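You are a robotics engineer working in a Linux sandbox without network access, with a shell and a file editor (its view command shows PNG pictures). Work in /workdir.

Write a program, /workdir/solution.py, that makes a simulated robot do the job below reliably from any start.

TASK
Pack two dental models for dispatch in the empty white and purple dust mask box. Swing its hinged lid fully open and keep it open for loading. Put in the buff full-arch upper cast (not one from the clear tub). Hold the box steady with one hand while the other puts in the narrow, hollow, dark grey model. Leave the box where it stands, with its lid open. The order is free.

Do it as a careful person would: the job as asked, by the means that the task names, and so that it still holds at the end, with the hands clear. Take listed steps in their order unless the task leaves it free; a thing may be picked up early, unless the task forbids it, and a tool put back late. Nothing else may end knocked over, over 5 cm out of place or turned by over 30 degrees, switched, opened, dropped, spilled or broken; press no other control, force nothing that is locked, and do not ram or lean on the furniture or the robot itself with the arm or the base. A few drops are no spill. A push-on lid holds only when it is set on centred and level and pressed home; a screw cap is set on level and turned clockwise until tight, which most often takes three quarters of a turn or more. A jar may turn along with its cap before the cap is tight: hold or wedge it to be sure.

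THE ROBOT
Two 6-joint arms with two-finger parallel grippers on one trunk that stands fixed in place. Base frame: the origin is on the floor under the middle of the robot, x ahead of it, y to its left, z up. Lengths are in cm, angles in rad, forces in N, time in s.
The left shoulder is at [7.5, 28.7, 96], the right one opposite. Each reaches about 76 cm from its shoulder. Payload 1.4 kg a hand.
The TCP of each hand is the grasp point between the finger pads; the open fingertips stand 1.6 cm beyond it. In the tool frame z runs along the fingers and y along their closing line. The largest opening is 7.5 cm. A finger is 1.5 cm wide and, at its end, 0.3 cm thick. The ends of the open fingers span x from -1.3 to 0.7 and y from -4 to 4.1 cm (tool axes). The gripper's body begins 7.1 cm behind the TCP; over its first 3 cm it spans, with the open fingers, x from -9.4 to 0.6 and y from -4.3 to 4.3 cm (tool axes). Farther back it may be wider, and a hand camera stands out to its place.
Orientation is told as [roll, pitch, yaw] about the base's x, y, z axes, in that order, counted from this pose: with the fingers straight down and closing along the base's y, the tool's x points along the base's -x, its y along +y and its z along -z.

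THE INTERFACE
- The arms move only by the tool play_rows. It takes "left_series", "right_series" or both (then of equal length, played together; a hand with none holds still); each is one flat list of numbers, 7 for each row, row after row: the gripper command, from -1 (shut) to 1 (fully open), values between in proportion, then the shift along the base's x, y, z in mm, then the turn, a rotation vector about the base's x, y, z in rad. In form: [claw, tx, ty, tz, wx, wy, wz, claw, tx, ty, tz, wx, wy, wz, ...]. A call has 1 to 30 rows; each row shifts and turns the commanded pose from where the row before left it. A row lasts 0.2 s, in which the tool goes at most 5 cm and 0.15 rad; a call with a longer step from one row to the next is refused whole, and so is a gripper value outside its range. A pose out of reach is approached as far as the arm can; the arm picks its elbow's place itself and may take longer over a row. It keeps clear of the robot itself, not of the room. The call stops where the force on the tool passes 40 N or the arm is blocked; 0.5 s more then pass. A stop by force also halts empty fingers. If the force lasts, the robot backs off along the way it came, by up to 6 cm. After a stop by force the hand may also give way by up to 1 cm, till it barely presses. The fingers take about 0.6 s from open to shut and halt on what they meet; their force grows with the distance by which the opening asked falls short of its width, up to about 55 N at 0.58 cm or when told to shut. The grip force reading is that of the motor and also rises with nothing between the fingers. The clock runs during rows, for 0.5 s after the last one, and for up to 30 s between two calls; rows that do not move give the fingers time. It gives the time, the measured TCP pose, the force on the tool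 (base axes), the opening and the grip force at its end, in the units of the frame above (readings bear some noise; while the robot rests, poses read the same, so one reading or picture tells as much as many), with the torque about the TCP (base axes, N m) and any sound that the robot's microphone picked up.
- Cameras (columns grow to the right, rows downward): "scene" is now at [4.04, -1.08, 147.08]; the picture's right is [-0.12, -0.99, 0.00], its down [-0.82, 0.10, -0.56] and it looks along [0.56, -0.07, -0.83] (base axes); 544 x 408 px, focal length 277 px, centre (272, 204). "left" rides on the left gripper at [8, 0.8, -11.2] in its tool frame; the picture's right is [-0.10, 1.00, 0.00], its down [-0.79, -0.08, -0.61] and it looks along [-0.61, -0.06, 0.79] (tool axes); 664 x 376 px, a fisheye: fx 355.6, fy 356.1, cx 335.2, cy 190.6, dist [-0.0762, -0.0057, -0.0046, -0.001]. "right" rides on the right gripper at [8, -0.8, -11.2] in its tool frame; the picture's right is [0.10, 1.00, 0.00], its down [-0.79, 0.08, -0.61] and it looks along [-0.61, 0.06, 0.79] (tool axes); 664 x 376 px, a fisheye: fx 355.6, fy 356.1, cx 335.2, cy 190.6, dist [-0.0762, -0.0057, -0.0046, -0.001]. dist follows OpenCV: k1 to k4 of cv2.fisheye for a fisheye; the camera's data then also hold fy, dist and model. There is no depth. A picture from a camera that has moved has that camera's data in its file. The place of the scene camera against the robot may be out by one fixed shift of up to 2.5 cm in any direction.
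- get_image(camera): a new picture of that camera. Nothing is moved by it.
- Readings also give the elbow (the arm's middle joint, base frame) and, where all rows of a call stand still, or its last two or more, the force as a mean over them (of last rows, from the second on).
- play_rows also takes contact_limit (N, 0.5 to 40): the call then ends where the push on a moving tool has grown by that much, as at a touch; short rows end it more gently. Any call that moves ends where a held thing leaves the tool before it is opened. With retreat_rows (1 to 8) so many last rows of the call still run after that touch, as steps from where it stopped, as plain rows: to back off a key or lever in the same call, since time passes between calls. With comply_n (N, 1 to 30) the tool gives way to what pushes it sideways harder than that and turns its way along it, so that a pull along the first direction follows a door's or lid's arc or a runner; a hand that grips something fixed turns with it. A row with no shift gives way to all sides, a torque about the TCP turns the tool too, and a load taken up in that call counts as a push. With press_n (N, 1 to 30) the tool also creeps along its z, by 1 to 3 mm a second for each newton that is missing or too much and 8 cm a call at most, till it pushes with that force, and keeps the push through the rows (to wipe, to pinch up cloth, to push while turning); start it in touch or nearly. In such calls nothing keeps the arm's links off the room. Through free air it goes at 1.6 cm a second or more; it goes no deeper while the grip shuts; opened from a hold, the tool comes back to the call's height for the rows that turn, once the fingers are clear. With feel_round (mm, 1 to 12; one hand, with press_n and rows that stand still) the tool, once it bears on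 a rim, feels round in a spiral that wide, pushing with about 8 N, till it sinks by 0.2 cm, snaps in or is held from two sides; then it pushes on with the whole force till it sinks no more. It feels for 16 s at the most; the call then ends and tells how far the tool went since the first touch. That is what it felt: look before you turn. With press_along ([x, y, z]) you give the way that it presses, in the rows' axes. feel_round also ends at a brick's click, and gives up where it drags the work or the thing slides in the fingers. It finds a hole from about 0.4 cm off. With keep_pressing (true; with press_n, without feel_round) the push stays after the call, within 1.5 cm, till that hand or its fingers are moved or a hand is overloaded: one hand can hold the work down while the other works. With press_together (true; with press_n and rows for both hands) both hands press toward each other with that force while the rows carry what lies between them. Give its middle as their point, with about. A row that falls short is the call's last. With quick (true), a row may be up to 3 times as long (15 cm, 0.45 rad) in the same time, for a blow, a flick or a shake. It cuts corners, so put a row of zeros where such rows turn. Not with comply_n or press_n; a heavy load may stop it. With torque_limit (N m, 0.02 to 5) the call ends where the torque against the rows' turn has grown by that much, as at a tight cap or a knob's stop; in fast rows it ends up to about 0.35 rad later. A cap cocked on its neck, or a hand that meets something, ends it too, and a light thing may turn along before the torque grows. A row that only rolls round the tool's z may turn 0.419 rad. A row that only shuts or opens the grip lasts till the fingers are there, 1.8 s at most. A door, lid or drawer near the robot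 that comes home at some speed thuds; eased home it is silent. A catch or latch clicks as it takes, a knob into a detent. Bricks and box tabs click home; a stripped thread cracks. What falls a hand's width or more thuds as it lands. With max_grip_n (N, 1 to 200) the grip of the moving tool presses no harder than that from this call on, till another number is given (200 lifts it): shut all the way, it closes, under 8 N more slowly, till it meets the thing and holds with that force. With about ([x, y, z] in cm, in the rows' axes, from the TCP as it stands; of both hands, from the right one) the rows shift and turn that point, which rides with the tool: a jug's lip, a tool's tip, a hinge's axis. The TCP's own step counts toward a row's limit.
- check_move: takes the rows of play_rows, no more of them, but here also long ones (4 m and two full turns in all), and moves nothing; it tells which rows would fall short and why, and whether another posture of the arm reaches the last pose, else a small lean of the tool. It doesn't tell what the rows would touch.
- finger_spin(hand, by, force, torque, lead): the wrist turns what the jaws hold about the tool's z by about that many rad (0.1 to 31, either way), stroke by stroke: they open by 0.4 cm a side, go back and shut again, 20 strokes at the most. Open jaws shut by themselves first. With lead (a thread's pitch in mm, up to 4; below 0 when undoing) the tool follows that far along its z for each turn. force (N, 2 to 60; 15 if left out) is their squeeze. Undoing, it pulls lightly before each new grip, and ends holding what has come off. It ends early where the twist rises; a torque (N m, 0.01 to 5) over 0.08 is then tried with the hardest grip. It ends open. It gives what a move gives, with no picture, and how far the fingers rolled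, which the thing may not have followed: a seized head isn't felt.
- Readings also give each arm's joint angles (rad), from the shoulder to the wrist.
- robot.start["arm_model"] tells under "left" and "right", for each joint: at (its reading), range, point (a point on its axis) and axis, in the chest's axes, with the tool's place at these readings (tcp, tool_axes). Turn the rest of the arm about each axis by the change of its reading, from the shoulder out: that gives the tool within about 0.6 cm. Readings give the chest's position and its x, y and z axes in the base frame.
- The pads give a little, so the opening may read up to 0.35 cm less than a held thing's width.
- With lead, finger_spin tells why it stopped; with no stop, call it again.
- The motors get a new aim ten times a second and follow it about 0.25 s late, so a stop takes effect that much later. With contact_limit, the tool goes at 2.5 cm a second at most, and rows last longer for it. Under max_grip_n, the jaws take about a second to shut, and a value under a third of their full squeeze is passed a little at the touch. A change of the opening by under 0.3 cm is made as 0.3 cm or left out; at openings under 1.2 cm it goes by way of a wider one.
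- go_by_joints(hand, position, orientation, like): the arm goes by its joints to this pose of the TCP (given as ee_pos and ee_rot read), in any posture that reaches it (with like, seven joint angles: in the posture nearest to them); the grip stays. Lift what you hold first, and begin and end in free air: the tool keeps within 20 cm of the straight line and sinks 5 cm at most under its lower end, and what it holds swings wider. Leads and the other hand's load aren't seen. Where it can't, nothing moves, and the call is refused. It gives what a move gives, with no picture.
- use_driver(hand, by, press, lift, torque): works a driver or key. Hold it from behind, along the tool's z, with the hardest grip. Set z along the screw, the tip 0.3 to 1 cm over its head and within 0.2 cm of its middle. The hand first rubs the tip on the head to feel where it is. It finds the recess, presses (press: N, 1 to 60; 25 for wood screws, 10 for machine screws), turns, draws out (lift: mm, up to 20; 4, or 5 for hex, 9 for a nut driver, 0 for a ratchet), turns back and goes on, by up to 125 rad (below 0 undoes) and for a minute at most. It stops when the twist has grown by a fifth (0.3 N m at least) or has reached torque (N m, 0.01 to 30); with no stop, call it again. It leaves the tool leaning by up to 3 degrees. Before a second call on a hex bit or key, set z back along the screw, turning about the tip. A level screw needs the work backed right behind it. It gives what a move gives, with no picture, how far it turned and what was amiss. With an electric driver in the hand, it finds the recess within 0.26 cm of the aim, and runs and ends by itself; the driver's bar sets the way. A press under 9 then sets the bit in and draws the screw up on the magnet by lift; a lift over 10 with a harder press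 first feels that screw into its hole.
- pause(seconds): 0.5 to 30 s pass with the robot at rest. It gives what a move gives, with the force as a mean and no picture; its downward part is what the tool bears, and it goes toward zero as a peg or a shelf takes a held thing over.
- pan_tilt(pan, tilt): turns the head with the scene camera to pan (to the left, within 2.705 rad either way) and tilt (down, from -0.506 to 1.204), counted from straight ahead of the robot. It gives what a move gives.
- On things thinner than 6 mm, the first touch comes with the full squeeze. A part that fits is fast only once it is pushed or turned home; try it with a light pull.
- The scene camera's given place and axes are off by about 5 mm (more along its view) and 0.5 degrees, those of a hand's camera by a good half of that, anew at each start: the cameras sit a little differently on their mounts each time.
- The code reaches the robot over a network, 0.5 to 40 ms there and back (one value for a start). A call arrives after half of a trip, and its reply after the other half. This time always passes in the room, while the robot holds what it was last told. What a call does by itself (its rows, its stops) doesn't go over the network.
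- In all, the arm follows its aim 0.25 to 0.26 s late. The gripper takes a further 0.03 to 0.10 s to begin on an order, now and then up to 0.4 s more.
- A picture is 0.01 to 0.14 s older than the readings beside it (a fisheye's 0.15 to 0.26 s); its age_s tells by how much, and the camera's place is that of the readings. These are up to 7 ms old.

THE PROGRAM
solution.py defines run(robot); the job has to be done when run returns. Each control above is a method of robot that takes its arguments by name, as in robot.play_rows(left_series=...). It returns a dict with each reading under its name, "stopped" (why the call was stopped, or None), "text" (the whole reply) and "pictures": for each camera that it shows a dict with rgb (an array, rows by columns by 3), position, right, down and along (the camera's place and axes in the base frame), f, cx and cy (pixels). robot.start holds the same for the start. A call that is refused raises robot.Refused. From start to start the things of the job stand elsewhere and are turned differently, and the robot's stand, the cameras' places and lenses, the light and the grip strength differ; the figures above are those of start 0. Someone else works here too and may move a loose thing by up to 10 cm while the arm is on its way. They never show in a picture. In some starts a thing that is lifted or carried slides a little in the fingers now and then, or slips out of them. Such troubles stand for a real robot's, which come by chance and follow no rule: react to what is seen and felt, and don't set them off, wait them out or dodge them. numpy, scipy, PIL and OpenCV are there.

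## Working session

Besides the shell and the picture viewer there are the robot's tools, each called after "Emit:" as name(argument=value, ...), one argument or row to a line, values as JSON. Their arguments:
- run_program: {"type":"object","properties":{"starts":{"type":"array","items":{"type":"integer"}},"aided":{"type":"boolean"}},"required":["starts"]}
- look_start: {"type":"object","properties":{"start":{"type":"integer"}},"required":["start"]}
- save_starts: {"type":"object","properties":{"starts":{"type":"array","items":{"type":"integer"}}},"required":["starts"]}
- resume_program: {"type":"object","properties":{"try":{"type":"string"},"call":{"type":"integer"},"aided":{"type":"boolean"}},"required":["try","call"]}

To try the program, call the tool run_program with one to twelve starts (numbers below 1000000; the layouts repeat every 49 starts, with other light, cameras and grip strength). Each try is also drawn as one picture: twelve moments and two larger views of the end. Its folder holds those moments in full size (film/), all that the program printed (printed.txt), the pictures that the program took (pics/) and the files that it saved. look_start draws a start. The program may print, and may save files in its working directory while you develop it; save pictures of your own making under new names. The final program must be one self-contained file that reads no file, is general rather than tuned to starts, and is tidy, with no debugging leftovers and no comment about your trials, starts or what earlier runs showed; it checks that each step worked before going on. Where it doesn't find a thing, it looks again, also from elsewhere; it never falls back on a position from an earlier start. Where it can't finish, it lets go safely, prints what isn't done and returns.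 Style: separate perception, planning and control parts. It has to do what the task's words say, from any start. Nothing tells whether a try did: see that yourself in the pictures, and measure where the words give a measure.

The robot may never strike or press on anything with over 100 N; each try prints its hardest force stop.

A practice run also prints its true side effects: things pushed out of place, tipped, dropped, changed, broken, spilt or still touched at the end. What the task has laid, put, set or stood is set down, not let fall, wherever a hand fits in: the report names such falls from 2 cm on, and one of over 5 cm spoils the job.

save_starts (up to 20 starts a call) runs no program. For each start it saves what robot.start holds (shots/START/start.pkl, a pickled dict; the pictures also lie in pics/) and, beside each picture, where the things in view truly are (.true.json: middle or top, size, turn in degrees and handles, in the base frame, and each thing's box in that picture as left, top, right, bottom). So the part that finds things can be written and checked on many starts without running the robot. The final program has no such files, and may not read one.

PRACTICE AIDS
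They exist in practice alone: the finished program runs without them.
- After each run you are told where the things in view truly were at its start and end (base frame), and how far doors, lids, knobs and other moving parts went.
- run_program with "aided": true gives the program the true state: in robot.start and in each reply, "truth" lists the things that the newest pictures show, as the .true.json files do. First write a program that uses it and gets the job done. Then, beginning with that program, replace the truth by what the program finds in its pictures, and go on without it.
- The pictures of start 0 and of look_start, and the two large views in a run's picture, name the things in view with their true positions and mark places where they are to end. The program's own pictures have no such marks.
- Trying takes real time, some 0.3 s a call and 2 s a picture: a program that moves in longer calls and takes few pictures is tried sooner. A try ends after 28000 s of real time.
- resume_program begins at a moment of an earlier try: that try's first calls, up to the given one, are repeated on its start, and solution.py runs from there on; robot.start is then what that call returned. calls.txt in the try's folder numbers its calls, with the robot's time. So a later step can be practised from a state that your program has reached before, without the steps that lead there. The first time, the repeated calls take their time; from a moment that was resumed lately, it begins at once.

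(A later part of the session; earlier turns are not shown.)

```bash
cd /workdir && cat src/b_things.py; cat dev/*.py; cat lg.sh; ls runs | tail -40
```

```text
# ---------------------------------------------------------------- the models and the clutter

def ramp(value, low, high):
    return np.clip((value - low) / (high - low), 0, 1)


def disc(radius):
    return cv2.getStructuringElement(cv2.MORPH_ELLIPSE, (2 * int(radius) + 1,) * 2)


@dataclass(frozen=True)
class Find:
    """A thing's pose, how well its outline fits the picture, and how much of it was in sight."""
    pose: tuple
    fit: float
    in_sight: float


def nudged(pose, change):
    """A pose shifted by the first three values of a change, and turned about the vertical by the fourth."""
    return pose[0] + change[:3], about(2, change[3]) @ pose[1]


def climb(judge, pose, steps, ways=np.eye(3)[:2]):
    """Shift a pose along some ways and turn it, in ever smaller steps, while its score rises."""
    best, changes = judge(pose), block_diag(ways, 0.4)
    for step in steps:
        for change in step * np.vstack([changes, -changes]):
            while (score := judge(nudged(pose, change))) > best:
                best, pose = score, nudged(pose, change)
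    return best, pose


class Sheet:
    """A picture redrawn on a plane, with colours against the plain ground: the bench, or the inside of the box."""

    def __init__(self, view, offset, box, plane, low, high, step, inside=False):
        camera = view.camera(offset)
        self.to_plane, self.low, self.step = inverse(plane), np.array(low, float), step
        self.eye = compose(self.to_plane, camera)[0]
        xs, ys = (np.arange(a, b, step) for a, b in zip(low, high))
        self.places = carried(plane, np.stack(np.meshgrid(xs, ys, [0.0]), -1)[:, :, 0])
        colours = view.sample(np.dstack([view.light, view.red, view.blue, ~view.own]), view.pixels(self.places, camera))
        eye, rays = compose(inverse(box.pose), camera)[0], unit(self.places - camera[0]) @ box.pose[1]
        reach, face, _ = box_surface(eye, rays, box.lid)
        hidden = face > 0
        if inside:
            to_rim = (RIM - eye[2]) / np.minimum(rays[..., 2], -1e-6)
            hidden = (reach < to_rim) | (np.abs(eye + rays * to_rim[..., None])[..., :2] > [HALF_LENGTH, HALF_WIDTH]).any(-1)
        hidden = cv2.dilate(np.uint8(hidden), disc(0.7 / step)) > 0
        self.free = (colours[..., 3] > 0.99) & ~hidden & ((self.places - camera[0]) @ camera[1][:, 2] > 1)
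        light, self.red, self.blue = np.moveaxis(colours[..., :3] - self._ground(colours[..., :3]), -1, 0)
        self.shade = -light

    @staticmethod
    def facing(view, offset, box, middle):
        """The sheet through a place that is square to the line of sight."""
        back = unit(view.camera(offset)[0] - middle)
        across = unit(np.cross(back, view.pose[1][:, 1]))
        return Sheet(view, offset, box, (middle, np.stack([across, np.cross(back, across), back], 1)), (-12, -12), (12, 12), 0.1)

    def cells(self, points):
        """Where points show on the plane, as (column, row)."""
        points = carried(self.to_plane, points)
        scale = self.eye[2] / np.maximum(self.eye[2] - points[..., 2:], 0.5)
        return (self.eye[:2] + (points[..., :2] - self.eye[:2]) * scale - self.low) / self.step

    def _ground(self, colours):
        """The colour that the ground would have at each place with nothing on it."""
        skip = max(1, round(1.0 / self.step))
        coarse, free = colours[::skip, ::skip], self.free[::skip, ::skip]
        bright = ndimage.percentile_filter(np.where(free, coarse[..., 0], -9), 85, 15)
        plain = free & (coarse[..., 0] > bright - 0.35) & (coarse[..., 0] > -0.8) & (coarse[..., 1] - coarse[..., 2] < 0.25)
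        for width, slack in ((7, 0.15), (4, 0.07), (3, 0.0)):
            weight = plain[..., None] + 1e-6 * free[..., None] + 1e-12
            bare = (ndimage.gaussian_filter(coarse * weight, (width, width, 0), truncate=8)
                    / ndimage.gaussian_filter(weight, (width, width, 0), truncate=8))
            plain = free & (np.abs(coarse - bare) < [0.25, slack, slack]).all(-1)
        return cv2.resize(np.float32(bare), None, fx=skip, fy=skip)[:len(colours), :colours.shape[1]]

    def likeness(self, shape):
        """How much each place has the colour of a thing, from 0 to 1."""
        red, blue = (cv2.GaussianBlur(channel, (0, 0), 0.1 / self.step) for channel in (self.red, self.blue))
        if shape is CAST:
            nearby = cv2.dilate(cv2.GaussianBlur(-blue * self.free, (0, 0), 0.4 / self.step), disc(1.0 / self.step))
            return ramp(-blue / np.clip(nearby, 0.3, 0.5), 0.38, 0.55) * ramp(red, -0.06, 0.0) * self.free
        grey = ramp(blue - red, 0.42, 0.3) * ramp(red + blue, 0.55, 0.4) * ramp(blue, -0.2, -0.1)
        return ramp(self.shade, 0.15, 0.3) * ramp(red + blue + 0.09 * self.shade, 0.08, 0.14) * grey * self.free

    def silhouette(self, shape, pose, corner, size):
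        rings = np.round((self.cells(carried(pose, shape.corners)) - corner) * 8).astype(np.int32)
        image = np.zeros(size, np.uint8)
        following = np.roll(rings, -1, axis=1)
        for side in np.stack([rings[:-1], following[:-1], following[1:], rings[1:]], 2).reshape(-1, 4, 2):
            cv2.fillConvexPoly(image, side, 1, cv2.LINE_8, 3)
        for ring in rings[[0, -1]]:
            cv2.fillPoly(image, [ring], 1, cv2.LINE_8, 3)
        return image

    def patches(self, shape):
        """For each patch of a thing's colour and size: its middle on the plane, and a function that rates poses by it."""
        likeness = self.likeness(shape)
        solid = cv2.morphologyEx(np.uint8(likeness > 0.5), cv2.MORPH_OPEN, disc(0.35 / self.step))
        count, labels, stats, middles = cv2.connectedComponentsWithStats(cv2.morphologyEx(solid, cv2.MORPH_CLOSE, disc(0.3 / self.step)))
        return [(self.low + middles[k] * self.step, self._rater(shape, likeness, labels == k, middles[k]))
                for k in range(1, count) if 3 < stats[k, cv2.CC_STAT_AREA] * self.step ** 2 < 120]

    def _rater(self, shape, likeness, patch, middle):
        reach = int(8 / self.step)
        corner = np.maximum(np.round(middle).astype(int) - reach, 0)
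        window = np.s_[corner[1]:corner[1] + 2 * reach, corner[0]:corner[0] + 2 * reach]
        free = np.float32(self.free[window])
        seen = np.float32(np.maximum(likeness[window], patch[window] * 0.8) * cv2.dilate(np.uint8(patch[window]), disc(2.0 / self.step)))

        def rate(pose):
            image = self.silhouette(shape, pose, corner, free.shape)
            both, drawn = (seen * image).sum(), (free * image).sum()
            in_sight = drawn / max(image.sum(), 1)
            return Find(pose, float(both / (seen.sum() + drawn - both) - 0.15 * (1 - in_sight)), float(in_sight))

        return rate

    def refind(self, shape, pose):
        """The thing's best pose close to where it is taken to be, or None."""
        def fitted(rate):
            def judge(trial):
                change = np.append(trial[0] - pose[0], turn_between(pose[1], trial[1])[2])
                return rate(trial).fit - 0.01 * ((change / [0.8, 0.8, 0.3, 0.09]) ** 2).sum()

            return rate(climb(judge, pose, (0.5, 0.3, 0.2, 0.12, 0.08, 0.05), self.to_plane[1] * [[1], [1], [3]])[1])

        return max((fitted(rate) for _, rate in self.patches(shape)), key=lambda find: find.fit, default=None)


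class Top(Sheet):
    """The level sheet through the middles of the models."""

    def __init__(self, view, offset, box, low, high, step, inside=False):
        super().__init__(view, offset, box, (UP * (BENCH_Z + Shape.MIDDLE), np.eye(3)), low, high, step, inside)

    def finds(self, shape, upset=False):
        """The thing's best pose in each patch, best first. Unless it may be upset, it most likely stands as usual."""
        found = []
        for middle, rate in self.patches(shape):
            def judge(pose):
                return rate(pose).fit - (0.03 if upset else 0.15) * (pose[1][2, 2] < 0.99)

            usual, *others = ([compose((np.array([*middle, BENCH_Z]), about(2, yaw)), rest)
                               for yaw in np.arange(0, 2 * np.pi, np.pi / 8)] for rest in shape.rests)
            guesses = sorted(usual, key=judge)[-4:] + sorted(sum(others, []), key=judge)[-6:]
            rough = sorted((climb(judge, pose, (0.5, 0.25)) for pose in guesses), key=lambda result: result[0])
            fine = (climb(judge, pose, (0.15, 0.08, 0.05)) for _, pose in rough[-3:])
            found.append(rate(max(fine, key=lambda result: result[0])[1]))
        return sorted(found, key=lambda find: -find.fit)

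    @cached_property
    def strewn(self):
        """The patches, numbered, where something other than the bare bench shows beyond its front edge."""
        detail = np.abs(self.shade - cv2.GaussianBlur(self.shade, (0, 0), 0.6 / self.step)) > 0.05
        busy = cv2.GaussianBlur(np.float32(detail & self.free), (0, 0), 1.0 / self.step) > 0.5
        odd = self.free & ((np.hypot(self.red, self.blue) > 0.13) | (self.shade > 0.6) | busy)
        lines = np.flatnonzero(((detail | odd)[:, self.places[0, :, 0] < 45]).mean(0) > 0.55)
        odd[:, :lines.max(initial=0) + int(1.5 / self.step)] = False
        odd = cv2.morphologyEx(np.uint8(odd), cv2.MORPH_OPEN, disc(0.6 / self.step))
        return ndimage.label(ndimage.binary_fill_holes(cv2.morphologyEx(odd, cv2.MORPH_CLOSE, disc(1.2 / self.step))))[0]

    def alone(self, shape, find):
        """How much of the patch that a find lies in is the thing itself: little for a part of a jar or a heap."""
        image = self.silhouette(shape, find.pose, 0, self.free.shape)
        patch = np.isin(self.strewn, np.setdiff1d(self.strewn[image > 0], [0])) | (image > 0)
        return float((patch & (cv2.dilate(image, disc(1.2 / self.step)) > 0)).sum() / max(patch.sum(), 1))

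    def best_find(self, shape, box, upset):
        """The likeliest find in a picture of the whole bench: one that fits, stands alone and is near the box."""
        def merit(find):
            remote = max(np.linalg.norm(find.pose[0] - box.middle) - 35, 0)
            return find.fit + 0.6 * self.alone(shape, find) - 0.025 * remote

        find = max(self.finds(shape, upset), key=merit, default=None)
        return find if find and merit(find) > 1.15 else None

    def clutter(self, box, things):
        """A distance field of all else on the bench, each taken to stand as tall as its outline allows."""
        tall = self.strewn > 0
        for number in range(1, self.strewn.max() + 1):
            patch = self.strewn == number
            is_cloth = patch.sum() * self.step ** 2 > 90 and np.percentile(self.blue[patch], 40) > 0.2
            tall &= ~(patch & is_cloth)
        corner = np.array([*self.low - 4, BENCH_Z - 4.5])
        spots = corner + np.moveaxis(np.indices((*np.ceil(np.array(tall.shape[::-1]) * self.step + 8).astype(int), 22)), 0, -1)
        rows_columns = np.moveaxis(self.cells(spots[:, :, 5:14])[..., ::-1], -1, 0)
        shows, hidden = (ndimage.map_coordinates(np.uint8(mask), rows_columns, order=0) > 0 for mask in (tall, ~self.free))
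        standing = np.logical_and.accumulate(shows | hidden, axis=2)
        solid = np.zeros(spots.shape[:3], bool)
        solid[:, :, 5:14] = np.logical_or.accumulate((standing & shows)[..., ::-1], axis=2)[..., ::-1]
        x, y, _ = np.moveaxis(carried(inverse(box.pose), spots[:, :, 0]), -1, 0)
        solid[corner_distance(np.abs(x) - HALF_LENGTH, np.abs(y) - HALF_WIDTH) < 3.0] = False
        for position, _ in things.values():
            solid[np.linalg.norm(spots[:, :, 0, :2] - position[:2], axis=-1) < 6.5] = False
        return Field(solid, corner, 1.0) if solid.any() else None
import numpy as np, cv2, pickle
from scipy.spatial.transform import Rotation as Rot
DOWN=np.diag([-1.,1.,-1.])
SIGN={'left':-1.,'right':1.}
BASE={'left':np.array([6.,30.,96.]),'right':np.array([6.,-30.,96.])}
WRIST=np.array([-4.4,0,-16.63])
LO=np.array([-2.583,-1.536,0.035,-1.536,0.035,-2.059]);HI=np.array([3.019,2.059,3.054,1.536,3.107,2.059])
def rpy2R(r): return Rot.from_euler('xyz',r).as_matrix()@DOWN
def R2rpy(R): return Rot.from_matrix(R@DOWN).as_euler('xyz')
def unit(v): v=np.asarray(v,float); return v/np.linalg.norm(v,axis=-1,keepdims=True)
def ik(side,p,R):
    sg=SIGN[side];W=p+R@WRIST-BASE[side]
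    az=np.arctan2(W[...,1],W[...,0]);c,s=np.cos(az),np.sin(az)
    z=R[...,2];zr=z[...,0]*c+z[...,1]*s
    lat=lambda v:-v[...,0]*s+v[...,1]*c
    e5=np.arctan2(z[...,2],zr)
    r=np.hypot(W[...,0],W[...,1])-2-7.4*np.cos(e5);h=W[...,2]-7.4*np.sin(e5)
    d=np.hypot(r,h)
    a=np.arccos(np.clip((26.4**2+d*d-25.225**2)/(2*26.4*d),-1,1));b=np.arccos(np.clip((25.225**2+d*d-26.4**2)/(2*25.225*d),-1,1))
    g=np.arctan2(h,r)
    q1=np.pi/2-(g+a);q3=1.811-q1-(g-b);q4=np.pi/2-q1-q3-e5
    q=np.stack([sg*az,q1,q3,q4,np.pi/2-sg*np.arcsin(np.clip(lat(z),-1,1)),sg*np.arctan2(lat(R[...,0]),lat(R[...,1]))],-1)
    return q,51.625-d
def fk(side,q):
    sg=SIGN[side];az=sg*q[0];er=np.array([np.cos(az),np.sin(az),0]);lat=np.array([-np.sin(az),np.cos(az),0]);up=np.array([0,0,1.])
    d=lambda e:er*np.cos(e)+up*np.sin(e)
    S=BASE[side]+2*er;E=S+26.4*d(np.pi/2-q[1]);J=E+25.225*d(1.811-q[1]-q[2]);e=d(np.pi/2-q[1]-q[2]-q[3]);W=J+7.4*e
    t=-sg*(q[4]-np.pi/2);z=e*np.cos(t)+lat*np.sin(t);y0=lat*np.cos(t)-e*np.sin(t);x0=np.cross(y0,z);r=sg*q[5]
    y=y0*np.cos(r)+x0*-np.sin(r);x=np.cross(y,z);R=np.stack([x,y,z],1)
    return W-R@WRIST,R,(S,E,J,W)
def frame(z,x):
    z=unit(z);y=unit(np.cross(z,x));return np.stack([np.cross(y,z),y,z],-1)
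def toolR(az,tilt,roll=0.,side=0.):
    """az: heading, tilt: outward lean, roll about the tool's z"""
    return Rot.from_euler('z',az).as_matrix()@Rot.from_euler('y',-tilt).as_matrix()@Rot.from_euler('x',side).as_matrix()@DOWN@Rot.from_euler('z',roll).as_matrix()
def camR(c): return np.stack([c['right'],c['down'],c['along']],1)
def project(c,P,pos=None,R=None):
    R=camR(c) if R is None else R;pos=np.asarray(c['position']) if pos is None else pos
    X=(np.asarray(P,float)-pos)@R
    if c.get('model')=='fisheye':
        r=np.hypot(X[...,0],X[...,1])+1e-9;t=np.arctan2(r,X[...,2]);k=c['dist'];t2=t*t
        td=t*(1+t2*(k[0]+t2*(k[1]+t2*(k[2]+t2*k[3]))))
        return np.stack([c['f']*td*X[...,0]/r+c['cx'],c['fy']*td*X[...,1]/r+c['cy']],-1)
    return np.stack([c['f']*X[...,0]/X[...,2]+c['cx'],c['f']*X[...,1]/X[...,2]+c['cy']],-1)
def rays(c,uv,R=None):
    R=camR(c) if R is None else R;uv=np.asarray(uv,float)
    x=(uv[...,0]-c['cx'])/c['f'];y=(uv[...,1]-c['cy'])/c.get('fy',c['f'])
    if c.get('model')=='fisheye':
        td=np.hypot(x,y)+1e-9;t=td.copy();k=c['dist']
        for _ in range(12):
            t2=t*t;t=td/(1+t2*(k[0]+t2*(k[1]+t2*(k[2]+t2*k[3]))));t=np.clip(t,0,1.45)
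        v=np.stack([np.sin(t)*x/td,np.sin(t)*y/td,np.cos(t)],-1)
    else: v=unit(np.stack([x,y,np.ones_like(x)],-1))
    return v@R.T
class Dev:
    def __init__(s,robot):
        s.r=robot;s.last=robot.start;s.grip={'left':1.,'right':1.};s.n=0;s.truth={}
        s.cmd={h:s.pose(h) for h in SIGN};s.note(robot.start)
< truncated lines 261-324 >
...nd (ex or o['stopped']): log('  NOTE',str(ex)[:300],o['stopped'])
            if G.get('watch') and n=='play_rows': log('   lift',tb(),G['truth']['dust mask box']['centre'][2],o['left_ee_pos'],o['right_ee_pos'])
            if n=='get_image':
                G['n']+=1;c=k['camera'];j=G['job']
                pickle.dump(dict(cam=o['pictures'][c],name=c,read={k:v for k,v in j.body.reading.items() if k not in('pictures','truth')},truth=dict(G['truth']),
                  box=None if j.box is None else (j.box.x,j.box.y,j.box.yaw,j.box.lid),head=(j.head_offset.shift,j.head_offset.turn),bias={h:(b.overall,b.local,b.covariance) for h,b in j.body.biases.items()},mounts=j.body.mounts,things={k.name:v for k,v in j.things.items()}),open(f"snap{G['n']:02d}_{c}.pkl",'wb'))
            return o
        return f
def tb():
    b=G['truth'].get('dust mask box');l=G['truth'].get('dust mask box lid')
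    return f"TRUE {b['centre'][:2]} {b['yaw']} t{b['tilt']} lid {l['now']}" if b and l else ''
def fb(b): return f"box {b.x:.1f} {b.y:.1f} {np.degrees(b.yaw):.0f} lid {np.degrees(b.lid):.0f}"
def fo(j,h): return f"{np.degrees(j.body.biases[h].local).round(1)}"
def wrap(owner,name,after):
    old=getattr(owner,name) if owner else globals()[name]
    def new(*a,**k):
        t=time.time();r=old(*a,**k);m=after(r,*a,**k)
        if m: log(name,m,f'({time.time()-t:.0f}s)')
        return r
    setattr(owner,name,new) if owner else globals().__setitem__(name,new)
_fit=BoxFitter.fit
def fit(s,*a,**k):
    r=_fit(s,*a,**k);G.setdefault('fits',[]).append(r);return r
BoxFitter.fit=fit
def lastfits():
    F=G.pop('fits',[]);F=sorted(F,key=lambda s:-s.support*s.share)[:2];return ' '.join(f'<{f.support:.0f} {f.share:.2f} l{np.degrees(f.box.lid):.0f}>' for f in F)
def tt(shape):
    t=G['truth'].get({CAST:'buff upper cast',MODEL:'hollow printed model'}[shape]);return f"TRUE {t['centre']} {t['yaw']} t{t['tilt']}" if t else ''
def fp(p): return f"{p[0].round(1)} {np.degrees(np.arctan2(p[1][1,0],p[1][0,0])):.0f} up{p[1][2,2]:.1f}"
def fth(j): return ' '.join(k.name[0]+fp(p) for k,p in j.things.items())
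wrap(Worker,'calibrate',lambda r,j:f"{fb(j.box)} {tb()} L{fo(j,'left')} R{fo(j,'right')} H{j.head_offset.shift} {lastfits()} "+fth(j))
wrap(Worker,'survey',lambda r,j:f"#{G['n']} {fb(j.box)} {tb()} {lastfits()} {fth(j)} | {tt(CAST)} {tt(MODEL)}")
wrap(Worker,'sight_box',lambda r,j,side,*a,**k:f"#{G['n']} {side[0]} {fb(j.box)} {tb()} {fo(j,side)} d{pose_at(side,j.body.joints(side))[0]-pose_at(side,j.body.read_joints(side)+G.get('pb',{}).get(side,0))[0]} {lastfits()}")
wrap(Worker,'sight_thing',lambda r,j,side,shape,*a:f"#{G['n']} {side[0]} {r} {fp(j.things[shape]) if r else ''} {tt(shape)}")
wrap(Worker,'sight_closely',lambda r,j,side,shape,*a:f"#{G['n']} {side[0]} {r} {fp(j.things[shape]) if r else ''} {tt(shape)}")
wrap(Worker,'sight_in_box',lambda r,j,side,shape,*a:f"#{G['n']} {side[0]} {r} {fp(j.things[shape]) if r else ''} {tt(shape)} {tb()} {lastfits()}")
wrap(None,'plan_roles',lambda r,room,shape,*a:f"{shape.name} {r.side[0]} {r.cost:.1f} "+(f"{'pinch' if r.hold.gap else 'press'} {r.hold.cost:.1f}" if r.hold else ''))
wrap(Job,'steady',lambda r,j,*a:tb())
_print=print
def print(*a): log('PRINT',*a,lastfits(),tb());_print(*a)
JL=[]
_pl=Body._play
def pl(s,rows,**k):
    q0={h:s.read_joints(h) for h in rows}
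    try: _pl(s,rows,**k)
    finally:
        for h in rows: JL.append((G['calls'],h,q0[h],s.arms[h].aim.copy(),s.read_joints(h),s.arms[h].heading.copy(),np.zeros(6),len(rows[h])))
Body._play=pl
_cr=Job.crack_lid
def cr(s):
    G['crack']=True
    try: _cr(s)
    finally: G['crack']=False
Job.crack_lid=cr
_fo=Body.follow
def fol(s,ways,pace=3.5,free=True):
    global ROWS_PER_CALL
    G['watch']=G.get('crack') and pace in(.5,.7)
    if G['watch'] and SPLIT: ROWS_PER_CALL=3
    try: _fo(s,ways,pace,free)
    finally: ROWS_PER_CALL=30;G['watch']=False
Body.follow=fol
SPLIT=False
wrap(None,'plan_path',lambda r,room,side,*a:r[1]>1 and f"{side[0]} cost {r[1]:.1f}")
wrap(None,'plan_look',lambda r,room,side,*a,**k:r[1]>3 and f"{side[0]} cost {r[1]:.1f}")
wrap(None,'plan_crack',lambda c,*a:f"{c.cost:.2f} ang {np.degrees(c.angle):.0f} "+' '.join(f"{k.point[:2].round(1)} b{np.degrees(np.arcsin(k.away[2])):.0f}" for k in c.contacts.values()))
wrap(None,'plan_stroke',lambda c,*a:f"{c.side[0]} {c.cost:.2f} ->{np.degrees(c.angle):.0f}")
for n in('plan_transfer',): wrap(None,n,lambda c,room,side,shape,*a,**k:f"{side[0]} {shape.name} {c.cost:.2f} fall {c.fall:.1f} at {fp(compose(c.place.pose,c.held))}")
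wrap(None,'plan_holds',lambda H,*a:' '.join(f"{'pinch' if h.gap else 'press'} {h.cost:.1f} {h.move.pose[0][:2].round()}" for h in H[:3]))
wrap(Body,'set_gap',lambda r,b,gaps,force=200,*a:force<100 and ' '.join(f"{h[0]} gap {b.gap(h)} F {b.reading[h+'_grasp_force']}" for h in gaps))
def _ferr(r,b,ways,pace=0,free=True):
    E={h:tip_of(b.pose(h))-tip_of(pose_at(h,w[-1])) for h,w in ways.items()}
    if VERBOSE or (not free and G.get('crack')) or max(np.linalg.norm(e) for e in E.values())>1.0: return ' '.join(f"{h[0]} {e}" for h,e in E.items())
wrap(Body,'follow',_ferr)
VERBOSE=False
_de=Worker.descend
def de(s,side,move,*steps):
    E=[];g=Worker.glide
    def gl(j,goals,*a,**k): g(j,goals,*a,**k);E.append(tip_of(j.body.pose(side))-tip_of(goals[side]))
    Worker.glide=gl
    try: _de(s,side,move,*steps)
    finally: Worker.glide=g;log('descend',side[0],' '.join(str(e.round(1)) for e in E))
Worker.descend=de
wrap(Worker,'bear_on',lambda r,j,m,f:f"{r:.1f} "+' '.join(f"{h[0]} {tip_of(j.body.pose(h))-tip_of(v.at(r))}" for h,v in m.items()))
_ti=Bias.take_in
def ti(s,*a): G.setdefault('pb',{})[s.side]=s.local;_ti(s,*a)
Bias.take_in=ti
_sg=Body.set_gap
def sg(s,gaps,force=200,rows=2):
    shot=force<100 and SHOTS
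    if shot: s.view(*gaps)
    _sg(s,gaps,force,rows)
    if shot: s.view(*gaps);log('  shots',G['n']-1,G['n'],tt(CAST),tt(MODEL))
Body.set_gap=sg
SHOTS=True
_init=Job.__init__
def init(s,r): _init(s,r);G['job']=s
Job.__init__=init
_run=run
def run(robot):
    try: _run(_Robot(robot))
    except Exception:
        log(traceback.format_exc());print(traceback.format_exc()[-600:])
    pickle.dump(JL,open('joints.pkl','wb'))
    log('END',G['job'].body.reading['time'])
SPLIT=True
VERBOSE=True
def run(robot):
    d=Dev(robot)
    print(type(robot.start.get('truth')), robot.start.get('truth'))
    d.move({'left':(np.array([22,45,105.]),toolR(.6,.2)),'right':(np.array([22,-45,105.]),toolR(-.6,.2))},hold=2)
    print(d.last['text'])
    o=robot.pan_tilt(pan=0,tilt=.9);print(o['text'],o.keys());d.note(o)
    d.snap('scene')
    b=d.truth['dust mask box'];c=np.array(b['centre'])
    print(b)
    for h,sg in(('left',1),('right',-1)):
        az=np.arctan2(c[1]-30*sg,c[0]-6);e=np.array([np.cos(az),np.sin(az),0])
        for dist,z,tilt in((18,95,.3),(14,88,.5),(15,84,.75)):
            p=c-e*dist;p[2]=z
            print(ik(h,p,toolR(az,tilt)))
            d.move({h:(p,toolR(az,tilt))},hold=2)
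            d.snap(h)
        d.snap('scene')
        p=p.copy();p[2]=100
        d.move({h:(p,toolR(az,tilt))})
        d.move({h:(np.array([22,45*sg,105.]),toolR(.6*sg,.2))})
def run(robot):
    d=Dev(robot)
    d.move({'left':(np.array([22,45,105.]),toolR(.6,.2)),'right':(np.array([22,-45,105.]),toolR(-.6,.2))},hold=2)
    o=robot.pan_tilt(pan=0,tilt=.9);d.note(o)
    d.snap('scene')
    b=d.truth['dust mask box'];c=np.array(b['centre'])
    h='left'
    az=0
    d.move({h:(np.array([50,4,95.]),toolR(0,1.))},hold=2)
    for x,y,z,az,tilt in((56,4,84.5,0,1.),(61,4,84.5,0,1.),(64,4,84,0,1.),(63,4,85,0,1.15),(62,10,84.5,-.7,1.),(63,7,84.5,-1.1,1.)):
        p=np.array([x,y,z])
        print(ik(h,p,toolR(az,tilt)))
        d.move({h:(p,toolR(az,tilt))},hold=2)
        d.snap(h)
    d.snap('scene')
def run(robot):
    d=Dev(robot)
    d.note(robot.pan_tilt(pan=0,tilt=.85))
    b=d.truth['dust mask box'];Rb=Rot.from_euler('z',b['yaw'],degrees=True).as_matrix();ob=np.array([*b['centre'][:2],74])
    B=lambda *p:Rb@np.array(p,float)+ob
    n=Rb[:,1];az=np.arctan2(n[1],n[0]);h='left' if az<0.2 else 'right'
    R=toolR(az,1.05)
    L=lambda *p:(B(*p)-R@[-1,0,1.6],R)
    d.grip[h]=-1
    d.move({h:L(0,-9,18)})
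    d.move({h:L(0,-6.5,4.)},hold=2)
    def tip(y,zz,step=.15,**kw):
        d.move({h:L(0,y,zz)},step=step,**kw)
        d.snap(h);b=d.truth['dust mask box'];print('   ',b['centre'],b['yaw'],b['tilt'],d.truth['dust mask box lid']['now'])
    for y,z in((-4.6,6),(-3.8,7),(-3.2,7.7),(-2.6,8.4),(-2,9.1),(-1.4,10)): tip(y,z)
def run(robot):
    d=Dev(robot)
    d.note(robot.pan_tilt(pan=0,tilt=.85))
    b=d.truth['dust mask box'];Rb=Rot.from_euler('z',b['yaw'],degrees=True).as_matrix();ob=np.array([*b['centre'][:2],74])
    B=lambda *p:Rb@np.array(p,float)+ob
    RL=toolR(-1.2,1.0);RR=toolR(1.0,.95)
    L=lambda *p:(B(*p)-1.6*RL[:,2],RL)
    Rr=lambda *p:(B(*p)-1.6*RR[:,2],RR)
    d.grip['left']=d.grip['right']=-1
    d.move({'left':L(5,-8,20),'right':Rr(5,8,20)})
    d.move({'left':L(5,-6.5,5),'right':Rr(5,6.5,5.7)},hold=2)
    d.move({'right':Rr(5,4.6,5.7)},step=.3)
    def tip(y,zz,step=.3,**kw):
        d.move({'left':L(5,y,zz)},step=step,**kw)
        d.snap('left');b=d.truth['dust mask box'];print('   ',b['centre'],b['yaw'],b['tilt'],d.truth['dust mask box lid']['now'],d.last['right_ee_pos'],d.last['right_ft_force'])
    for y,z in((-4.6,5.5),(-4,5.8),(-3.8,7),(-3.8,8),(-3.7,9),(-3.4,10),(-2.8,11.5)): tip(y,z)
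    tip(-7,11.5)
    d.note(robot.pause(seconds=2))
    tip(-7,8.5)
    d.move({'right':Rr(5,16,12)});d.snap('right')
    for y,z in((-3,8.5),(-1,11),(2,13),(4.6,13.5),(6,13.5),(7,13.5),(7.6,13.5),(3,14)): tip(y,z,1)
    d.note(robot.pause(seconds=2))
    tip(-8,14,2)
    d.snap('right');d.snap('scene')
    d.grip['left']=d.grip['right']=1
    d.move({'left':L(5,-8,20),'right':Rr(5,16,20)});d.snap('left');d.snap('right')
    d.move({'left':(np.array([22,45,105.]),toolR(.6,.2)),'right':(np.array([22,-45,105.]),toolR(-.6,.2))},hold=2)
    d.snap('scene')
def run(robot):
    d=Dev(robot)
    d.move({'left':(np.array([30,30,105.]),toolR(0,.6)),'right':(np.array([22,-45,105.]),toolR(-.6,.2))})
    d.note(robot.pan_tilt(pan=0.25,tilt=.3))
    p=np.array([42,-3,135.])
    for g in(1,-1):
      d.grip['left']=g
      for roll in(0,1.57):
        R=frame([.05,-1,0],[-.3,0,-1])@Rot.from_euler('z',roll).as_matrix()
        print(ik('left',p,R))
        d.move({'left':(p,R)},hold=3);d.snap('scene')
    d.grip['left']=1
    d.move({'left':(np.array([35,20,105.]),toolR(0,.3))})
    d.note(robot.pan_tilt(pan=0,tilt=.95))
    for h,n in(('left','hollow printed model'),('right','buff upper cast')):
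        c=np.array(d.truth[n]['centre']);az=np.arctan2(c[1]-BASE[h][1],c[0]-6)
        for tilt,roll,up in((0,0,5),(0,1.5,4),(0,-1.5,4),(.4,0,3.5)):
            R=toolR(az,tilt,roll);p=c+[0,0,up]
            print(ik(h,p,R))
            d.move({h:(p,R)},hold=2);d.snap(h)
        d.move({h:(np.array([25,-35*SIGN[h],100.]),toolR(0,.2))})
CAM=np.array([8,0,-11.2]);VIEW=np.array([-.61,0,.79])
def run(robot):
    d=Dev(robot);rng=np.random.default_rng(int(robot.start['left_ee_pos'][0]*100));log=[]
    park={'left':(np.array([20,48,105.]),toolR(.9,.2)),'right':(np.array([20,-48,105.]),toolR(-.9,.2))}
    jmove(d,park)
    d.note(robot.pan_tilt(pan=0,tilt=.85));d.snap('scene')
    for h,name in(('left','hollow printed model'),('right','buff upper cast')):
        for tgt,N,dist,zmin in((d.truth['dust mask box']['centre'],10,(19,30),88),(d.truth[name]['centre'],10,(19,22),83.5)):
            c=np.array(tgt);k=0
            while k<N:
                az=np.arctan2(c[1]-BASE[h][1],c[0]-6)
                R=toolR(az+rng.uniform(-.7,.7),rng.uniform(-.7,.9),rng.uniform(-2,2),rng.uniform(-.6,.6))
                p=c-R@(CAM+unit(VIEW+[.25,0,.2])*rng.uniform(*dist));q,m=ik(h,p,R)
                if m<2 or (q<LO+.1).any() or (q>HI-.1).any() or p[2]<zmin or (p+R@CAM)[2]<zmin+1 or p[0]<25: continue
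                if zmin<85 and np.linalg.norm(p[:2]-d.truth['dust mask box']['centre'][:2])<14: continue
                p0,R0=d.cmd[h];q0=ik(h,p0,R0)[0]
                low=min(min(a[2],(a+b@CAM)[2]) for a,b,_ in (fk(h,q0+(q-q0)*t) for t in np.linspace(0,1,15)))
                if low<83.4: continue
                jmove(d,{h:(p,R)},log=log);d.snap(h,'_box' if zmin>85 else '_obj');k+=1
        p0,R0=d.cmd[h];d.move({h:(p0+[-3,0,6],R0)})
        jmove(d,{h:park[h]})
    pickle.dump(log,open('log.pkl','wb'))
def _run(robot):
    j=Job(robot);b=j.body;j.park();h='left';R=[]
    def raw(rows,tag):
        for r in rows: b.arms[h].aim=(b.arms[h].aim[0]+np.array(r),b.arms[h].aim[1])
        b.reading=robot.play_rows(left_series=[v for r in rows for v in (1,*(10*np.array(r,float)),0,0,0)])
        R.append((tag,b.arms[h].aim[0].copy(),b.pose(h)[0],np.degrees(joints_for(h,b.arms[h].aim)[0]-b.joints(h)),b.reading['left_ft_force']))
    for P,ax in (((50,-8,92),tool_axes(-.7,.8,0,0)),((48,12,92),tool_axes(-.4,.3,0,0))):
        b.follow({h:[b.joints(h),joints_for(h,(np.array(P,float),ax))[0]]})
        for _ in range(3): raw([(0,0,0)]*3,'wait')
        for _ in range(12): raw([(0,0,-.25)],'dn')
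        for _ in range(16): raw([(0,0,.25)],'up')
        for v,n in ((-1,4),(1,4),(-.25,16),(.25,16)):
            raw([(0,0,v)]*n,f'g{v}')
            for _ in range(2): raw([(0,0,0)]*3,'wait')
    pickle.dump(R,open('xj.pkl','wb'))

def run(robot):
    import pickle
    body=Body(robot);rng=np.random.default_rng(1);out=[]
    body.follow({s:[body.joints(s),PARK[s]] for s in SIDES})
    h='left';q0=np.radians([-10,20,100,55,90,0.])
    body.follow({h:[body.joints(h),q0]});q0=body.joints(h)
    for i in range(260):
        while True:
            q=np.radians(rng.uniform([-50,-35,80,-40,30,-110],[100,50,174,85,150,110]))
            p=pose_at(h,q);c=carried(p,hand_cloud(7.5).centres)
            if c[:,0].min()<15 and p[1][2,2]<-.5 and p[0][2]>76: break
        way=q0+np.linspace(0,1,26)[:,None]*(q-q0);P=pose_at(h,way)
        rows=np.c_[np.ones(25),10*np.diff(P[0],axis=0),turn_between(P[1][:-1],P[1][1:])]
        try: t=robot.check_move(left_series=rows.ravel().tolist())['text']
        except robot.Refused as e: t='REF '+str(e)
        out.append((way,t))
    pickle.dump(out,open('self.pkl','wb'))
#!/bin/bash
# lg.sh run [pattern-to-drop]
sed -E 's/ \([0-9]+s\)$//; s/TRUE /T/g; s/  +/ /g; s/\[ /[/g; s/sight_/s_/; s/plan_/p_/; s/\.0([], ])/\1/g' runs/$1/log.txt | grep -Ev "${2:- follow |lift|p_transfer|p_holds}" | cut -c1-${3:-210}
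011_start5
012_start1
012_start7
013_start1
013_start12
013_start22
013_start3
014_start1
014_start22
014_start3
015_start22
016_start0
016_start2
016_start22
016_start8
017_start0
018_start0
018_start2
018_start22
018_start8
019_start10
019_start11
019_start17
019_start19
019_start2
019_start24
020_start17
021_start17
022_start17
023_start17
024_start17
024_start50
024_start52
024_start53
024_start54
024_start55
024_start56
024_start58
024_start59
024_start60
```

```bash
cd /workdir && for s in 58 60; do echo == $s; cat runs/024_start$s/printed.txt | head -20; ./lg.sh 024_start$s " follow |lift|p_transfer|p_holds|p_path|p_look|shots" 190 | tail -32; done
```

```text
== 58
[48] p_roles dark model l 0.5 pinch 0.0
[48] p_roles buff cast r 0.5 
[52] s_thing #11 r True [41.4 -14.2 75.3] -3 up1 T[41.7, -13.8, 75.4] 0 t0
[54] s_closely #12 r True [41.1 -13.6 75.4] -3 up1 T[41.7, -13.8, 75.4] 0 t0
[59] descend r [0.2 -0.2 0. ] [-0.1 -0.1 -0.1] [0. 0.1 0. ] [-0. 0.1 0. ] [-0. 0. -0.1]
[62] set_gap r gap 5.68 F 40.9
[66] s_box #15 r box 52.1 1.7 -44 lid 110 T[52.2, 2] -42 t0 lid 110 [-0. -1.3 2.2 -1.6 1.2 3.4] d[0.22 -0.66 -0.3 ] <109 0.63 l110>
[72] descend r [0.1 -0.1 0.2] [-0. 0.1 -0.1] [0.1 -0.2 0.1] [-0.1 -0.1 -0.1] [-0.1 -0.1 -0.1] [0. 0. 0.]
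[75] s_in_box #16 r True [55. -0.1 75.4] -58 up1 T[54.9, 0.2, 75.8] -54 t0 T[52.2, 2] -42 t0 lid 110 <129 0.68 l112>
[77] s_in_box #17 r True [55. 0.1 75.3] -56 up1 T[54.9, 0.2, 75.8] -54 t0 T[52.2, 2] -42 t0 lid 110 <153 0.64 l111>
[80] survey #18 box 52.1 1.7 -43 lid 110 T[52.2, 2] -42 t0 lid 110 <224 0.75 l110> <212 0.71 l102> d[39.4 23.1 75.3] 6 up1 b[55. 0.1 75.3] -56 up1 | T[54.9, 0.2, 75.8] -54 t0 T[39.6, 23.8, 7
[80] p_roles dark model l 1.2 pinch 0.0
[83] s_thing #19 l True [39.3 23. 75.3] 3 up1 T[39.6, 23.8, 75.4] 5 t0
[86] s_closely #20 l True [39.9 23.4 75.3] 3 up1 T[39.6, 23.8, 75.4] 5 t0
[91] descend l [-0.1 0. 0.1] [0.1 0.1 0.2] [-0.1 0.1 0. ] [-0. 0. -0.] [0. 0. -0.]
[94] NOTE ['heard: crash'] None
[94] set_gap l gap 2.34 F 40.5
[98] s_box #23 r box 52.1 1.7 -43 lid 110 T[52.2, 2] -42 t0 lid 110 [0.4 -1.9 3. -2.5 2.2 3.1] d[0.09 -0.27 0.02] <223 0.85 l109>
[102] descend r [-0.1 -0.2 -0.1] [-0. -0.2 0. ] [-0.1 0. 0. ] [-0.1 0. -0.1]
[104] set_gap r gap 0.25 F 23.0
[106] steady T[52.2, 2] -43 t0 lid 110.0
[109] s_box #26 l box 52.1 1.6 -44 lid 110 T[52.3, 2] -43 t0 lid 110 [0.3 1.7 -2.7 2.4 0.5 -3.4] d[-0.06 0.1 -0.29] <120 0.84 l110>
[115] descend l [-0. 0. 0.1] [0.1 -0. 0.1] [0. -0. 0.] [-0. 0. 0.] [0.1 0. -0.1] [-0.1 0. 0.1]
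[118] s_in_box #27 l False T[735.1, 75.4, -5998.6] 3 t1 T[52.3, 2] -43 t0 lid 110 <115 0.81 l110>
[122] s_in_box #28 l False T[735.1, 75.4, -5998.6] 3 t1 T[52.3, 2] -43 t0 lid 110 <120 0.76 l110>
[126] survey #29 box 52.2 1.7 -44 lid 110 T[52.3, 2] -43 t0 lid 110 <226 0.76 l110> <215 0.72 l102> b[55.1 0.2 75.3] -56 up1 | T[54.9, 0.2, 75.8] -54 t0 T[735.1, 75.4, -5998.6] 3 t1
[129] s_in_box #30 l False T[735.1, 75.4, -5998.6] 3 t1 T[52.3, 2] -43 t0 lid 110 <126 0.77 l111>
[131] s_in_box #31 l False T[735.1, 75.4, -5998.6] 3 t1 T[52.3, 2] -43 t0 lid 110 <113 0.84 l111>
[135] s_in_box #32 r False T[735.1, 75.4, -5998.6] 3 t1 T[52.3, 2] -43 t0 lid 110 <112 0.60 l111>
[137] s_in_box #33 r True [48.1 8.5 75.6] 163 up-1 T[735.1, 75.4, -5998.6] 3 t1 T[52.3, 2] -43 t0 lid 110 <121 0.65 l111>
[140] survey #34 box 52.2 1.7 -44 lid 110 T[52.3, 2] -43 t0 lid 110 <226 0.75 l110> <214 0.71 l102> b[55.1 0.2 75.3] -56 up1 d[48.1 8.5 75.6] 163 up-1 | T[54.9, 0.2, 75.8] -54 t0 T[735.1, 75
[140] END 431.9
== 60
Setback: stopped in row 1 (left hand): the force on the tool passed its limit at 148 N (the readings are from after the stop); the commanded pose is now the measured one
Setback: the dark model is not to be seen where it was
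Not done: put in the dark model
[130] NOTE ['stops so far: 1, the hardest at 148 N'] None
[131] NOTE ['stops so far: 1, the hardest at 148 N'] None
[132] s_in_box #30 l False T[734.9, 79.5, -5998.6] 171 t2 T[66.3, 8.8] 76 t0 lid 110 <48 0.56 l106>
[133] NOTE ['stops so far: 1, the hardest at 148 N'] None
[134] NOTE ['stops so far: 1, the hardest at 148 N'] None
[135] s_in_box #31 l False T[734.9, 79.5, -5998.6] 171 t2 T[66.3, 8.8] 76 t0 lid 110 <54 0.52 l108>
[136] NOTE ['stops so far: 1, the hardest at 148 N'] None
[137] NOTE ['stops so far: 1, the hardest at 148 N'] None
[138] NOTE ['stops so far: 1, the hardest at 148 N'] None
[139] s_in_box #32 r False T[734.9, 79.5, -5998.6] 171 t2 T[66.3, 8.8] 76 t0 lid 110 <151 0.82 l110>
[140] NOTE ['stops so far: 1, the hardest at 148 N'] None
[141] NOTE ['stops so far: 1, the hardest at 148 N'] None
[142] s_in_box #33 r False T[734.9, 79.5, -5998.6] 171 t2 T[66.3, 8.8] 76 t0 lid 110 <201 0.80 l110>
[143] NOTE ['stops so far: 1, the hardest at 148 N'] None
[144] NOTE ['stops so far: 1, the hardest at 148 N'] None
[151] NOTE ['stops so far: 1, the hardest at 148 N'] None
[152] s_thing #37 l False T[734.9, 79.5, -5998.6] 171 t2
[153] NOTE ['stops so far: 1, the hardest at 148 N'] None
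[154] s_thing #38 l False T[734.9, 79.5, -5998.6] 171 t2
[155] NOTE ['stops so far: 1, the hardest at 148 N'] None
[156] s_thing #39 l False T[734.9, 79.5, -5998.6] 171 t2
[157] NOTE ['stops so far: 1, the hardest at 148 N'] None
[158] NOTE ['stops so far: 1, the hardest at 148 N'] None
[159] s_thing #40 r False T[734.9, 79.5, -5998.6] 171 t2
[160] NOTE ['stops so far: 1, the hardest at 148 N'] None
[161] s_thing #41 r False T[734.9, 79.5, -5998.6] 171 t2
[162] NOTE ['stops so far: 1, the hardest at 148 N'] None
[163] s_thing #42 r False T[734.9, 79.5, -5998.6] 171 t2
[164] NOTE ['stops so far: 1, the hardest at 148 N'] None
[165] survey #43 box 65.8 9.4 76 lid 110 T[66.3, 8.8] 76 t0 lid 110 <280 0.89 l111> <279 0.89 l110> b[66.3 12.5 75.3] -153 up1 | T[66.7, 11.4, 75.8] -150 t0 T[734.9, 79.5, -5998.6] 171 t2
[165] PRINT Not done: put in the dark model T[66.3, 8.8] 76 t0 lid 110.0
[165] END 556.9
```

```bash
cd /workdir && for s in 60 54 56; do echo == $s; ./lg.sh 024_start$s " follow |lift|p_transfer|p_holds|p_path|p_look|shots|stops so far: 1, the hardest at [0-9]+ N'\] None" 230 | grep -B9 -A3 "passed its limit" | head -16; done
```

```text
== 60
[88] s_box #20 l box 66 9.4 76 lid 110 T[66.4, 8.8] 76 t0 lid 110 [-0.5 0. 0.3 0.5 -0.6 1.4] d[-0.37 -0.38 0.19] <122 0.66 l109>
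[95] descend l [0. 0. 0.] [-0.2 0.1 -0.8] [0.4 0.2 1.1] [-0.3 -0. -0.5] [0.1 -0.1 0.5] [0.1 0.2 -0. ] [-0.1 -0.1 0.2]
[98] s_in_box #21 l False T[66.7, 11.4, 75.8] -150 t0 T[66.3, 8.8] 76 t0 lid 110 <123 0.84 l109>
[100] s_in_box #22 l True [66.5 12.5 75.3] -153 up1 T[66.7, 11.4, 75.8] -150 t0 T[66.3, 8.8] 76 t0 lid 110 <105 0.61 l107>
[103] survey #23 box 65.8 9.4 76 lid 110 T[66.3, 8.8] 76 t0 lid 110 <281 0.90 l109> <280 0.90 l110> d[48.4 23.3 75.3] 172 up1 b[66.3 12.5 75.3] -153 up1 | T[66.7, 11.4, 75.8] -150 t0 T[48.7, 22.6, 75.4] 172 t0
[103] p_roles dark model l 8.8 pinch 3.8
[106] s_thing #24 l True [47.4 23.8 75.3] 173 up1 T[48.7, 22.6, 75.4] 172 t0
[109] s_closely #25 l True [48.5 23.5 75.3] 170 up1 T[48.7, 22.6, 75.4] 172 t0
[114] descend l [-0. -0.1 0.1] [0. 0.1 -0.1] [0.1 -0. 0. ] [0.2 -0.1 0.2] [-0. -0. 0.]
[117] NOTE ['heard: crash', 'stops so far: 1, the hardest at 148 N', 'stopped in row 1 (left hand): the force on the tool passed its limit at 148 N (the readings are from after the stop); the commanded pose is now the measured one
[117] PRINT Setback: stopped in row 1 (left hand): the force on the tool passed its limit at 148 N (the readings are from after the stop); the commanded pose is now the measured one T[66.3, 8.8] 76 t0 lid 110.0
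[122] survey #27 box 65.8 9.4 76 lid 110 T[66.3, 8.8] 76 t0 lid 110 <285 0.91 l111> <285 0.91 l110> d[48.5 23.5 75.3] 170 up1 b[66.3 12.5 75.3] -153 up1 | T[66.7, 11.4, 75.8] -150 t0 T[734.9, 79.5, -5998.6] 171 t2
[122] p_roles dark model r 8.1 pinch 2.5
[126] s_thing #28 r False T[734.9, 79.5, -5998.6] 171 t2
== 54
[59] s_box #15 r box 59.5 -3.2 35 lid 110 T[59.3, -3.2] 34 t0 lid 110 [0.6 1.2 -2.2 2.2 2.7 -0.2] d[0.11 0.07 0.06] <199 0.80 l108> <72 0.54 l110>
[65] descend r [-0. -0. -0.] [0.1 -0. -0.1] [0.2 0. 0.1] [0. -0. 0.] [-0.1 -0.2 -0. ] [0. 0. 0.2]
[68] s_in_box #16 r True [58.8 -3.9 75.4] -166 up0.7 T[58.2, -2.7, 75.8] -149 t0 T[59.3, -3.2] 34 t0 lid 110 <88 0.63 l110>
[70] s_in_box #17 r True [59. -2.7 75.3] -150 up1 T[58.2, -2.7, 75.8] -149 t0 T[59.3, -3.2] 34 t0 lid 110 <106 0.62 l111>
[72] survey #18 box 59.4 -3.1 35 lid 110 T[59.3, -3.2] 34 t0 lid 110 <243 0.94 l114> <225 0.69 l103> d[42.9 24.3 75.3] 169 up1 b[59. -2.6 75.3] -150 up1 | T[58.2, -2.7, 75.8] -149 t0 T[42.5, 24.2, 75.4] 168 t0
[72] p_roles dark model l 6.5 pinch 0.2
[75] s_thing #19 l True [42.5 24.5 75.3] 167 up1 T[42.5, 24.2, 75.4] 168 t0
[79] s_closely #20 l True [42.7 24.2 75.4] 165 up1 T[42.5, 24.2, 75.4] 168 t0
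[84] descend l [0.1 0. 0.1] [-0. 0. -0.1] [0. 0.1 0. ] [-0. 0.2 -0.1] [-0.1 -0. -0. ]
[87] NOTE ['heard: crash', 'stops so far: 1, the hardest at 140 N', 'stopped in row 2 (left hand): the force on the tool passed its limit at 140 N (the readings are from after the stop); the commanded pose is now the measured one'
[87] PRINT Setback: stopped in row 2 (left hand): the force on the tool passed its limit at 140 N (the readings are from after the stop); the commanded pose is now the measured one T[59.3, -3.2] 34 t0 lid 110.0
[91] survey #22 box 59.4 -3.1 34 lid 110 T[59.3, -3.2] 34 t0 lid 110 <242 0.94 l114> <228 0.70 l104> d[42.7 24.2 75.4] 165 up1 b[59. -2.6 75.3] -150 up1 | T[58.2, -2.7, 75.8] -149 t0 T[735, 69.5, -5998.5] 168 t5
[91] p_roles dark model l 5.9 pinch 0.3
[94] s_thing #23 l False T[735, 69.5, -5998.5] 168 t5
== 56
[75] s_thing #18 l True [66.9 15.9 75.3] 146 up1 T[66.6, 15.6, 75.4] 144 t0
[78] s_closely #19 l False T[71.6, 14.2, 75.4] 146 t0
[81] s_thing #20 l True [72. 14.7 75.3] 146 up1 T[71.6, 14.2, 75.4] 146 t0
[81] PRINT Setback: the dark model has been moved T[55.8, -1.3] -108 t0 lid 110.0
[83] survey #21 box 56 -1.5 -108 lid 110 T[55.8, -1.3] -108 t0 lid 110 <192 0.67 l111> <179 0.70 l60> d[71.9 14. 75.3] 135 up1 b[55.2 -3.8 75.3] 58 up1 | T[55, -3.6, 75.8] 58 t0 T[71.6, 14.2, 75.4] 146 t0
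[83] p_roles dark model l 4.9 pinch 0.0
[85] s_thing #22 l True [71.9 14.1 75.3] 146 up1 T[71.6, 14.2, 75.4] 146 t0
[88] s_closely #23 l True [71.6 13.8 75.2] 146 up1 T[71.6, 14.2, 75.4] 146 t0
[93] descend l [0. 0. 0.1] [0.1 -0.1 -0.1] [-0.1 0.1 -0.2] [0. 0.1 -0. ] [0.1 0. 0.1]
[96] NOTE ['heard: crash', 'stops so far: 1, the hardest at 40 N', 'stopped in row 3 (left hand): the force on the tool passed its limit at 40 N (the readings are from after the stop); the commanded pose is now the measured one'] 
[96] PRINT Setback: stopped in row 3 (left hand): the force on the tool passed its limit at 40 N (the readings are from after the stop); the commanded pose is now the measured one T[55.8, -1.3] -108 t0 lid 110.0
[100] survey #25 box 56 -1.5 -108 lid 110 T[55.8, -1.3] -108 t0 lid 110 <193 0.67 l111> <177 0.69 l60> d[71.6 13.8 75.2] 146 up1 b[55.2 -3.8 75.3] 58 up1 | T[55, -3.6, 75.8] 58 t0 T[739.7, 74.6, -5998.6] 149 t0
[100] p_roles dark model l 8.2 pinch 0.0
[103] s_thing #26 l False T[739.7, 74.6, -5998.6] 149 t0
```

```bash
cd /workdir && for s in 17 50 52 53 54 55 56 58 59 60; do echo == $s; grep -E "set_gap|crash" runs/024_start$s/log.txt | cut -c1-90 | tr '\n' ';' | sed -E 's/ \([0-9]+s\)//g'; echo; done; ls runs/024_start60 | head -70 | tr '\n' ' '
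```

```text
== 17
[64] set_gap r gap 5.44 F 42.5;[95] set_gap l gap 2.88 F 43.7;[109] set_gap l gap 0.0 F 15.1;[129] set_gap l gap 2.78 F 41.7;
== 50
[76] set_gap r gap 5.61 F 42.0;[108]   NOTE ['heard: crash', 'stopped in row 2 (left hand): the held thing left the tool;;
== 52
[57] set_gap l gap 5.49 F 41.0;[89] set_gap l gap 3.08 F 40.6;[99] set_gap r gap 0.28 F 9.4;
== 53
[105] set_gap l gap 5.43 F 41.4;[137]   NOTE ['heard: crash', 'stopped in row 3 (left hand): the held thing left the tool;;
== 54
[54] set_gap r gap 5.57 F 49.8;[87]   NOTE ['heard: crash', 'stops so far: 1, the hardest at 140 N', 'stopped in row 2 (l;
== 55
[81] set_gap r gap 5.54 F 43.6;[85] set_gap r gap 0.0 F 43.1;[103] set_gap r gap 5.57 F 44.2;[107] set_gap r gap 0.0 F 2.4;[125] set_gap r gap 5.52 F 42.7;[156]   NOTE ['heard: crash', 'stopped in row 3 (left hand): the held thing left the tool;;
== 56
[55] set_gap r gap 5.56 F 45.0;[96]   NOTE ['heard: crash', 'stops so far: 1, the hardest at 40 N', 'stopped in row 3 (le;
== 58
[62] set_gap r gap 5.68 F 40.9;[94]   NOTE ['heard: crash'] None;[94] set_gap l gap 2.34 F 40.5;[104] set_gap r gap 0.25 F 23.0;
== 59
[96] set_gap l gap 5.47 F 44.1;[128]   NOTE ['heard: crash', 'stopped in row 3 (left hand): the held thing left the tool;;
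== 60
[84] set_gap l gap 5.46 F 41.2;[117]   NOTE ['heard: crash', 'stops so far: 1, the hardest at 148 N', 'stopped in row 1 (;
calls.txt film film.png joints.pkl log.txt pics printed.txt snap01_scene.pkl snap02_left.pkl snap03_right.pkl snap04_scene.pkl snap05_left.pkl snap06_scene.pkl snap07_right.pkl snap08_scene.pkl snap09_left.pkl snap10_scene.pkl snap11_right.pkl snap12_scene.pkl snap13_scene.pkl snap14_right.pkl snap15_scene.pkl snap16_left.pkl snap17_left.pkl snap18_left.pkl snap19_left.pkl snap20_left.pkl snap21_left.pkl snap22_left.pkl snap23_scene.pkl snap24_left.pkl snap25_left.pkl snap26_left.pkl snap27_scene.pkl snap28_right.pkl snap29_scene.pkl snap30_left.pkl snap31_left.pkl snap32_right.pkl snap33_right.pkl snap34_scene.pkl snap35_scene.pkl snap36_scene.pkl snap37_left.pkl snap38_left.pkl snap39_left.pkl snap40_right.pkl snap41_right.pkl snap42_right.pkl snap43_scene.pkl solution.py 
```

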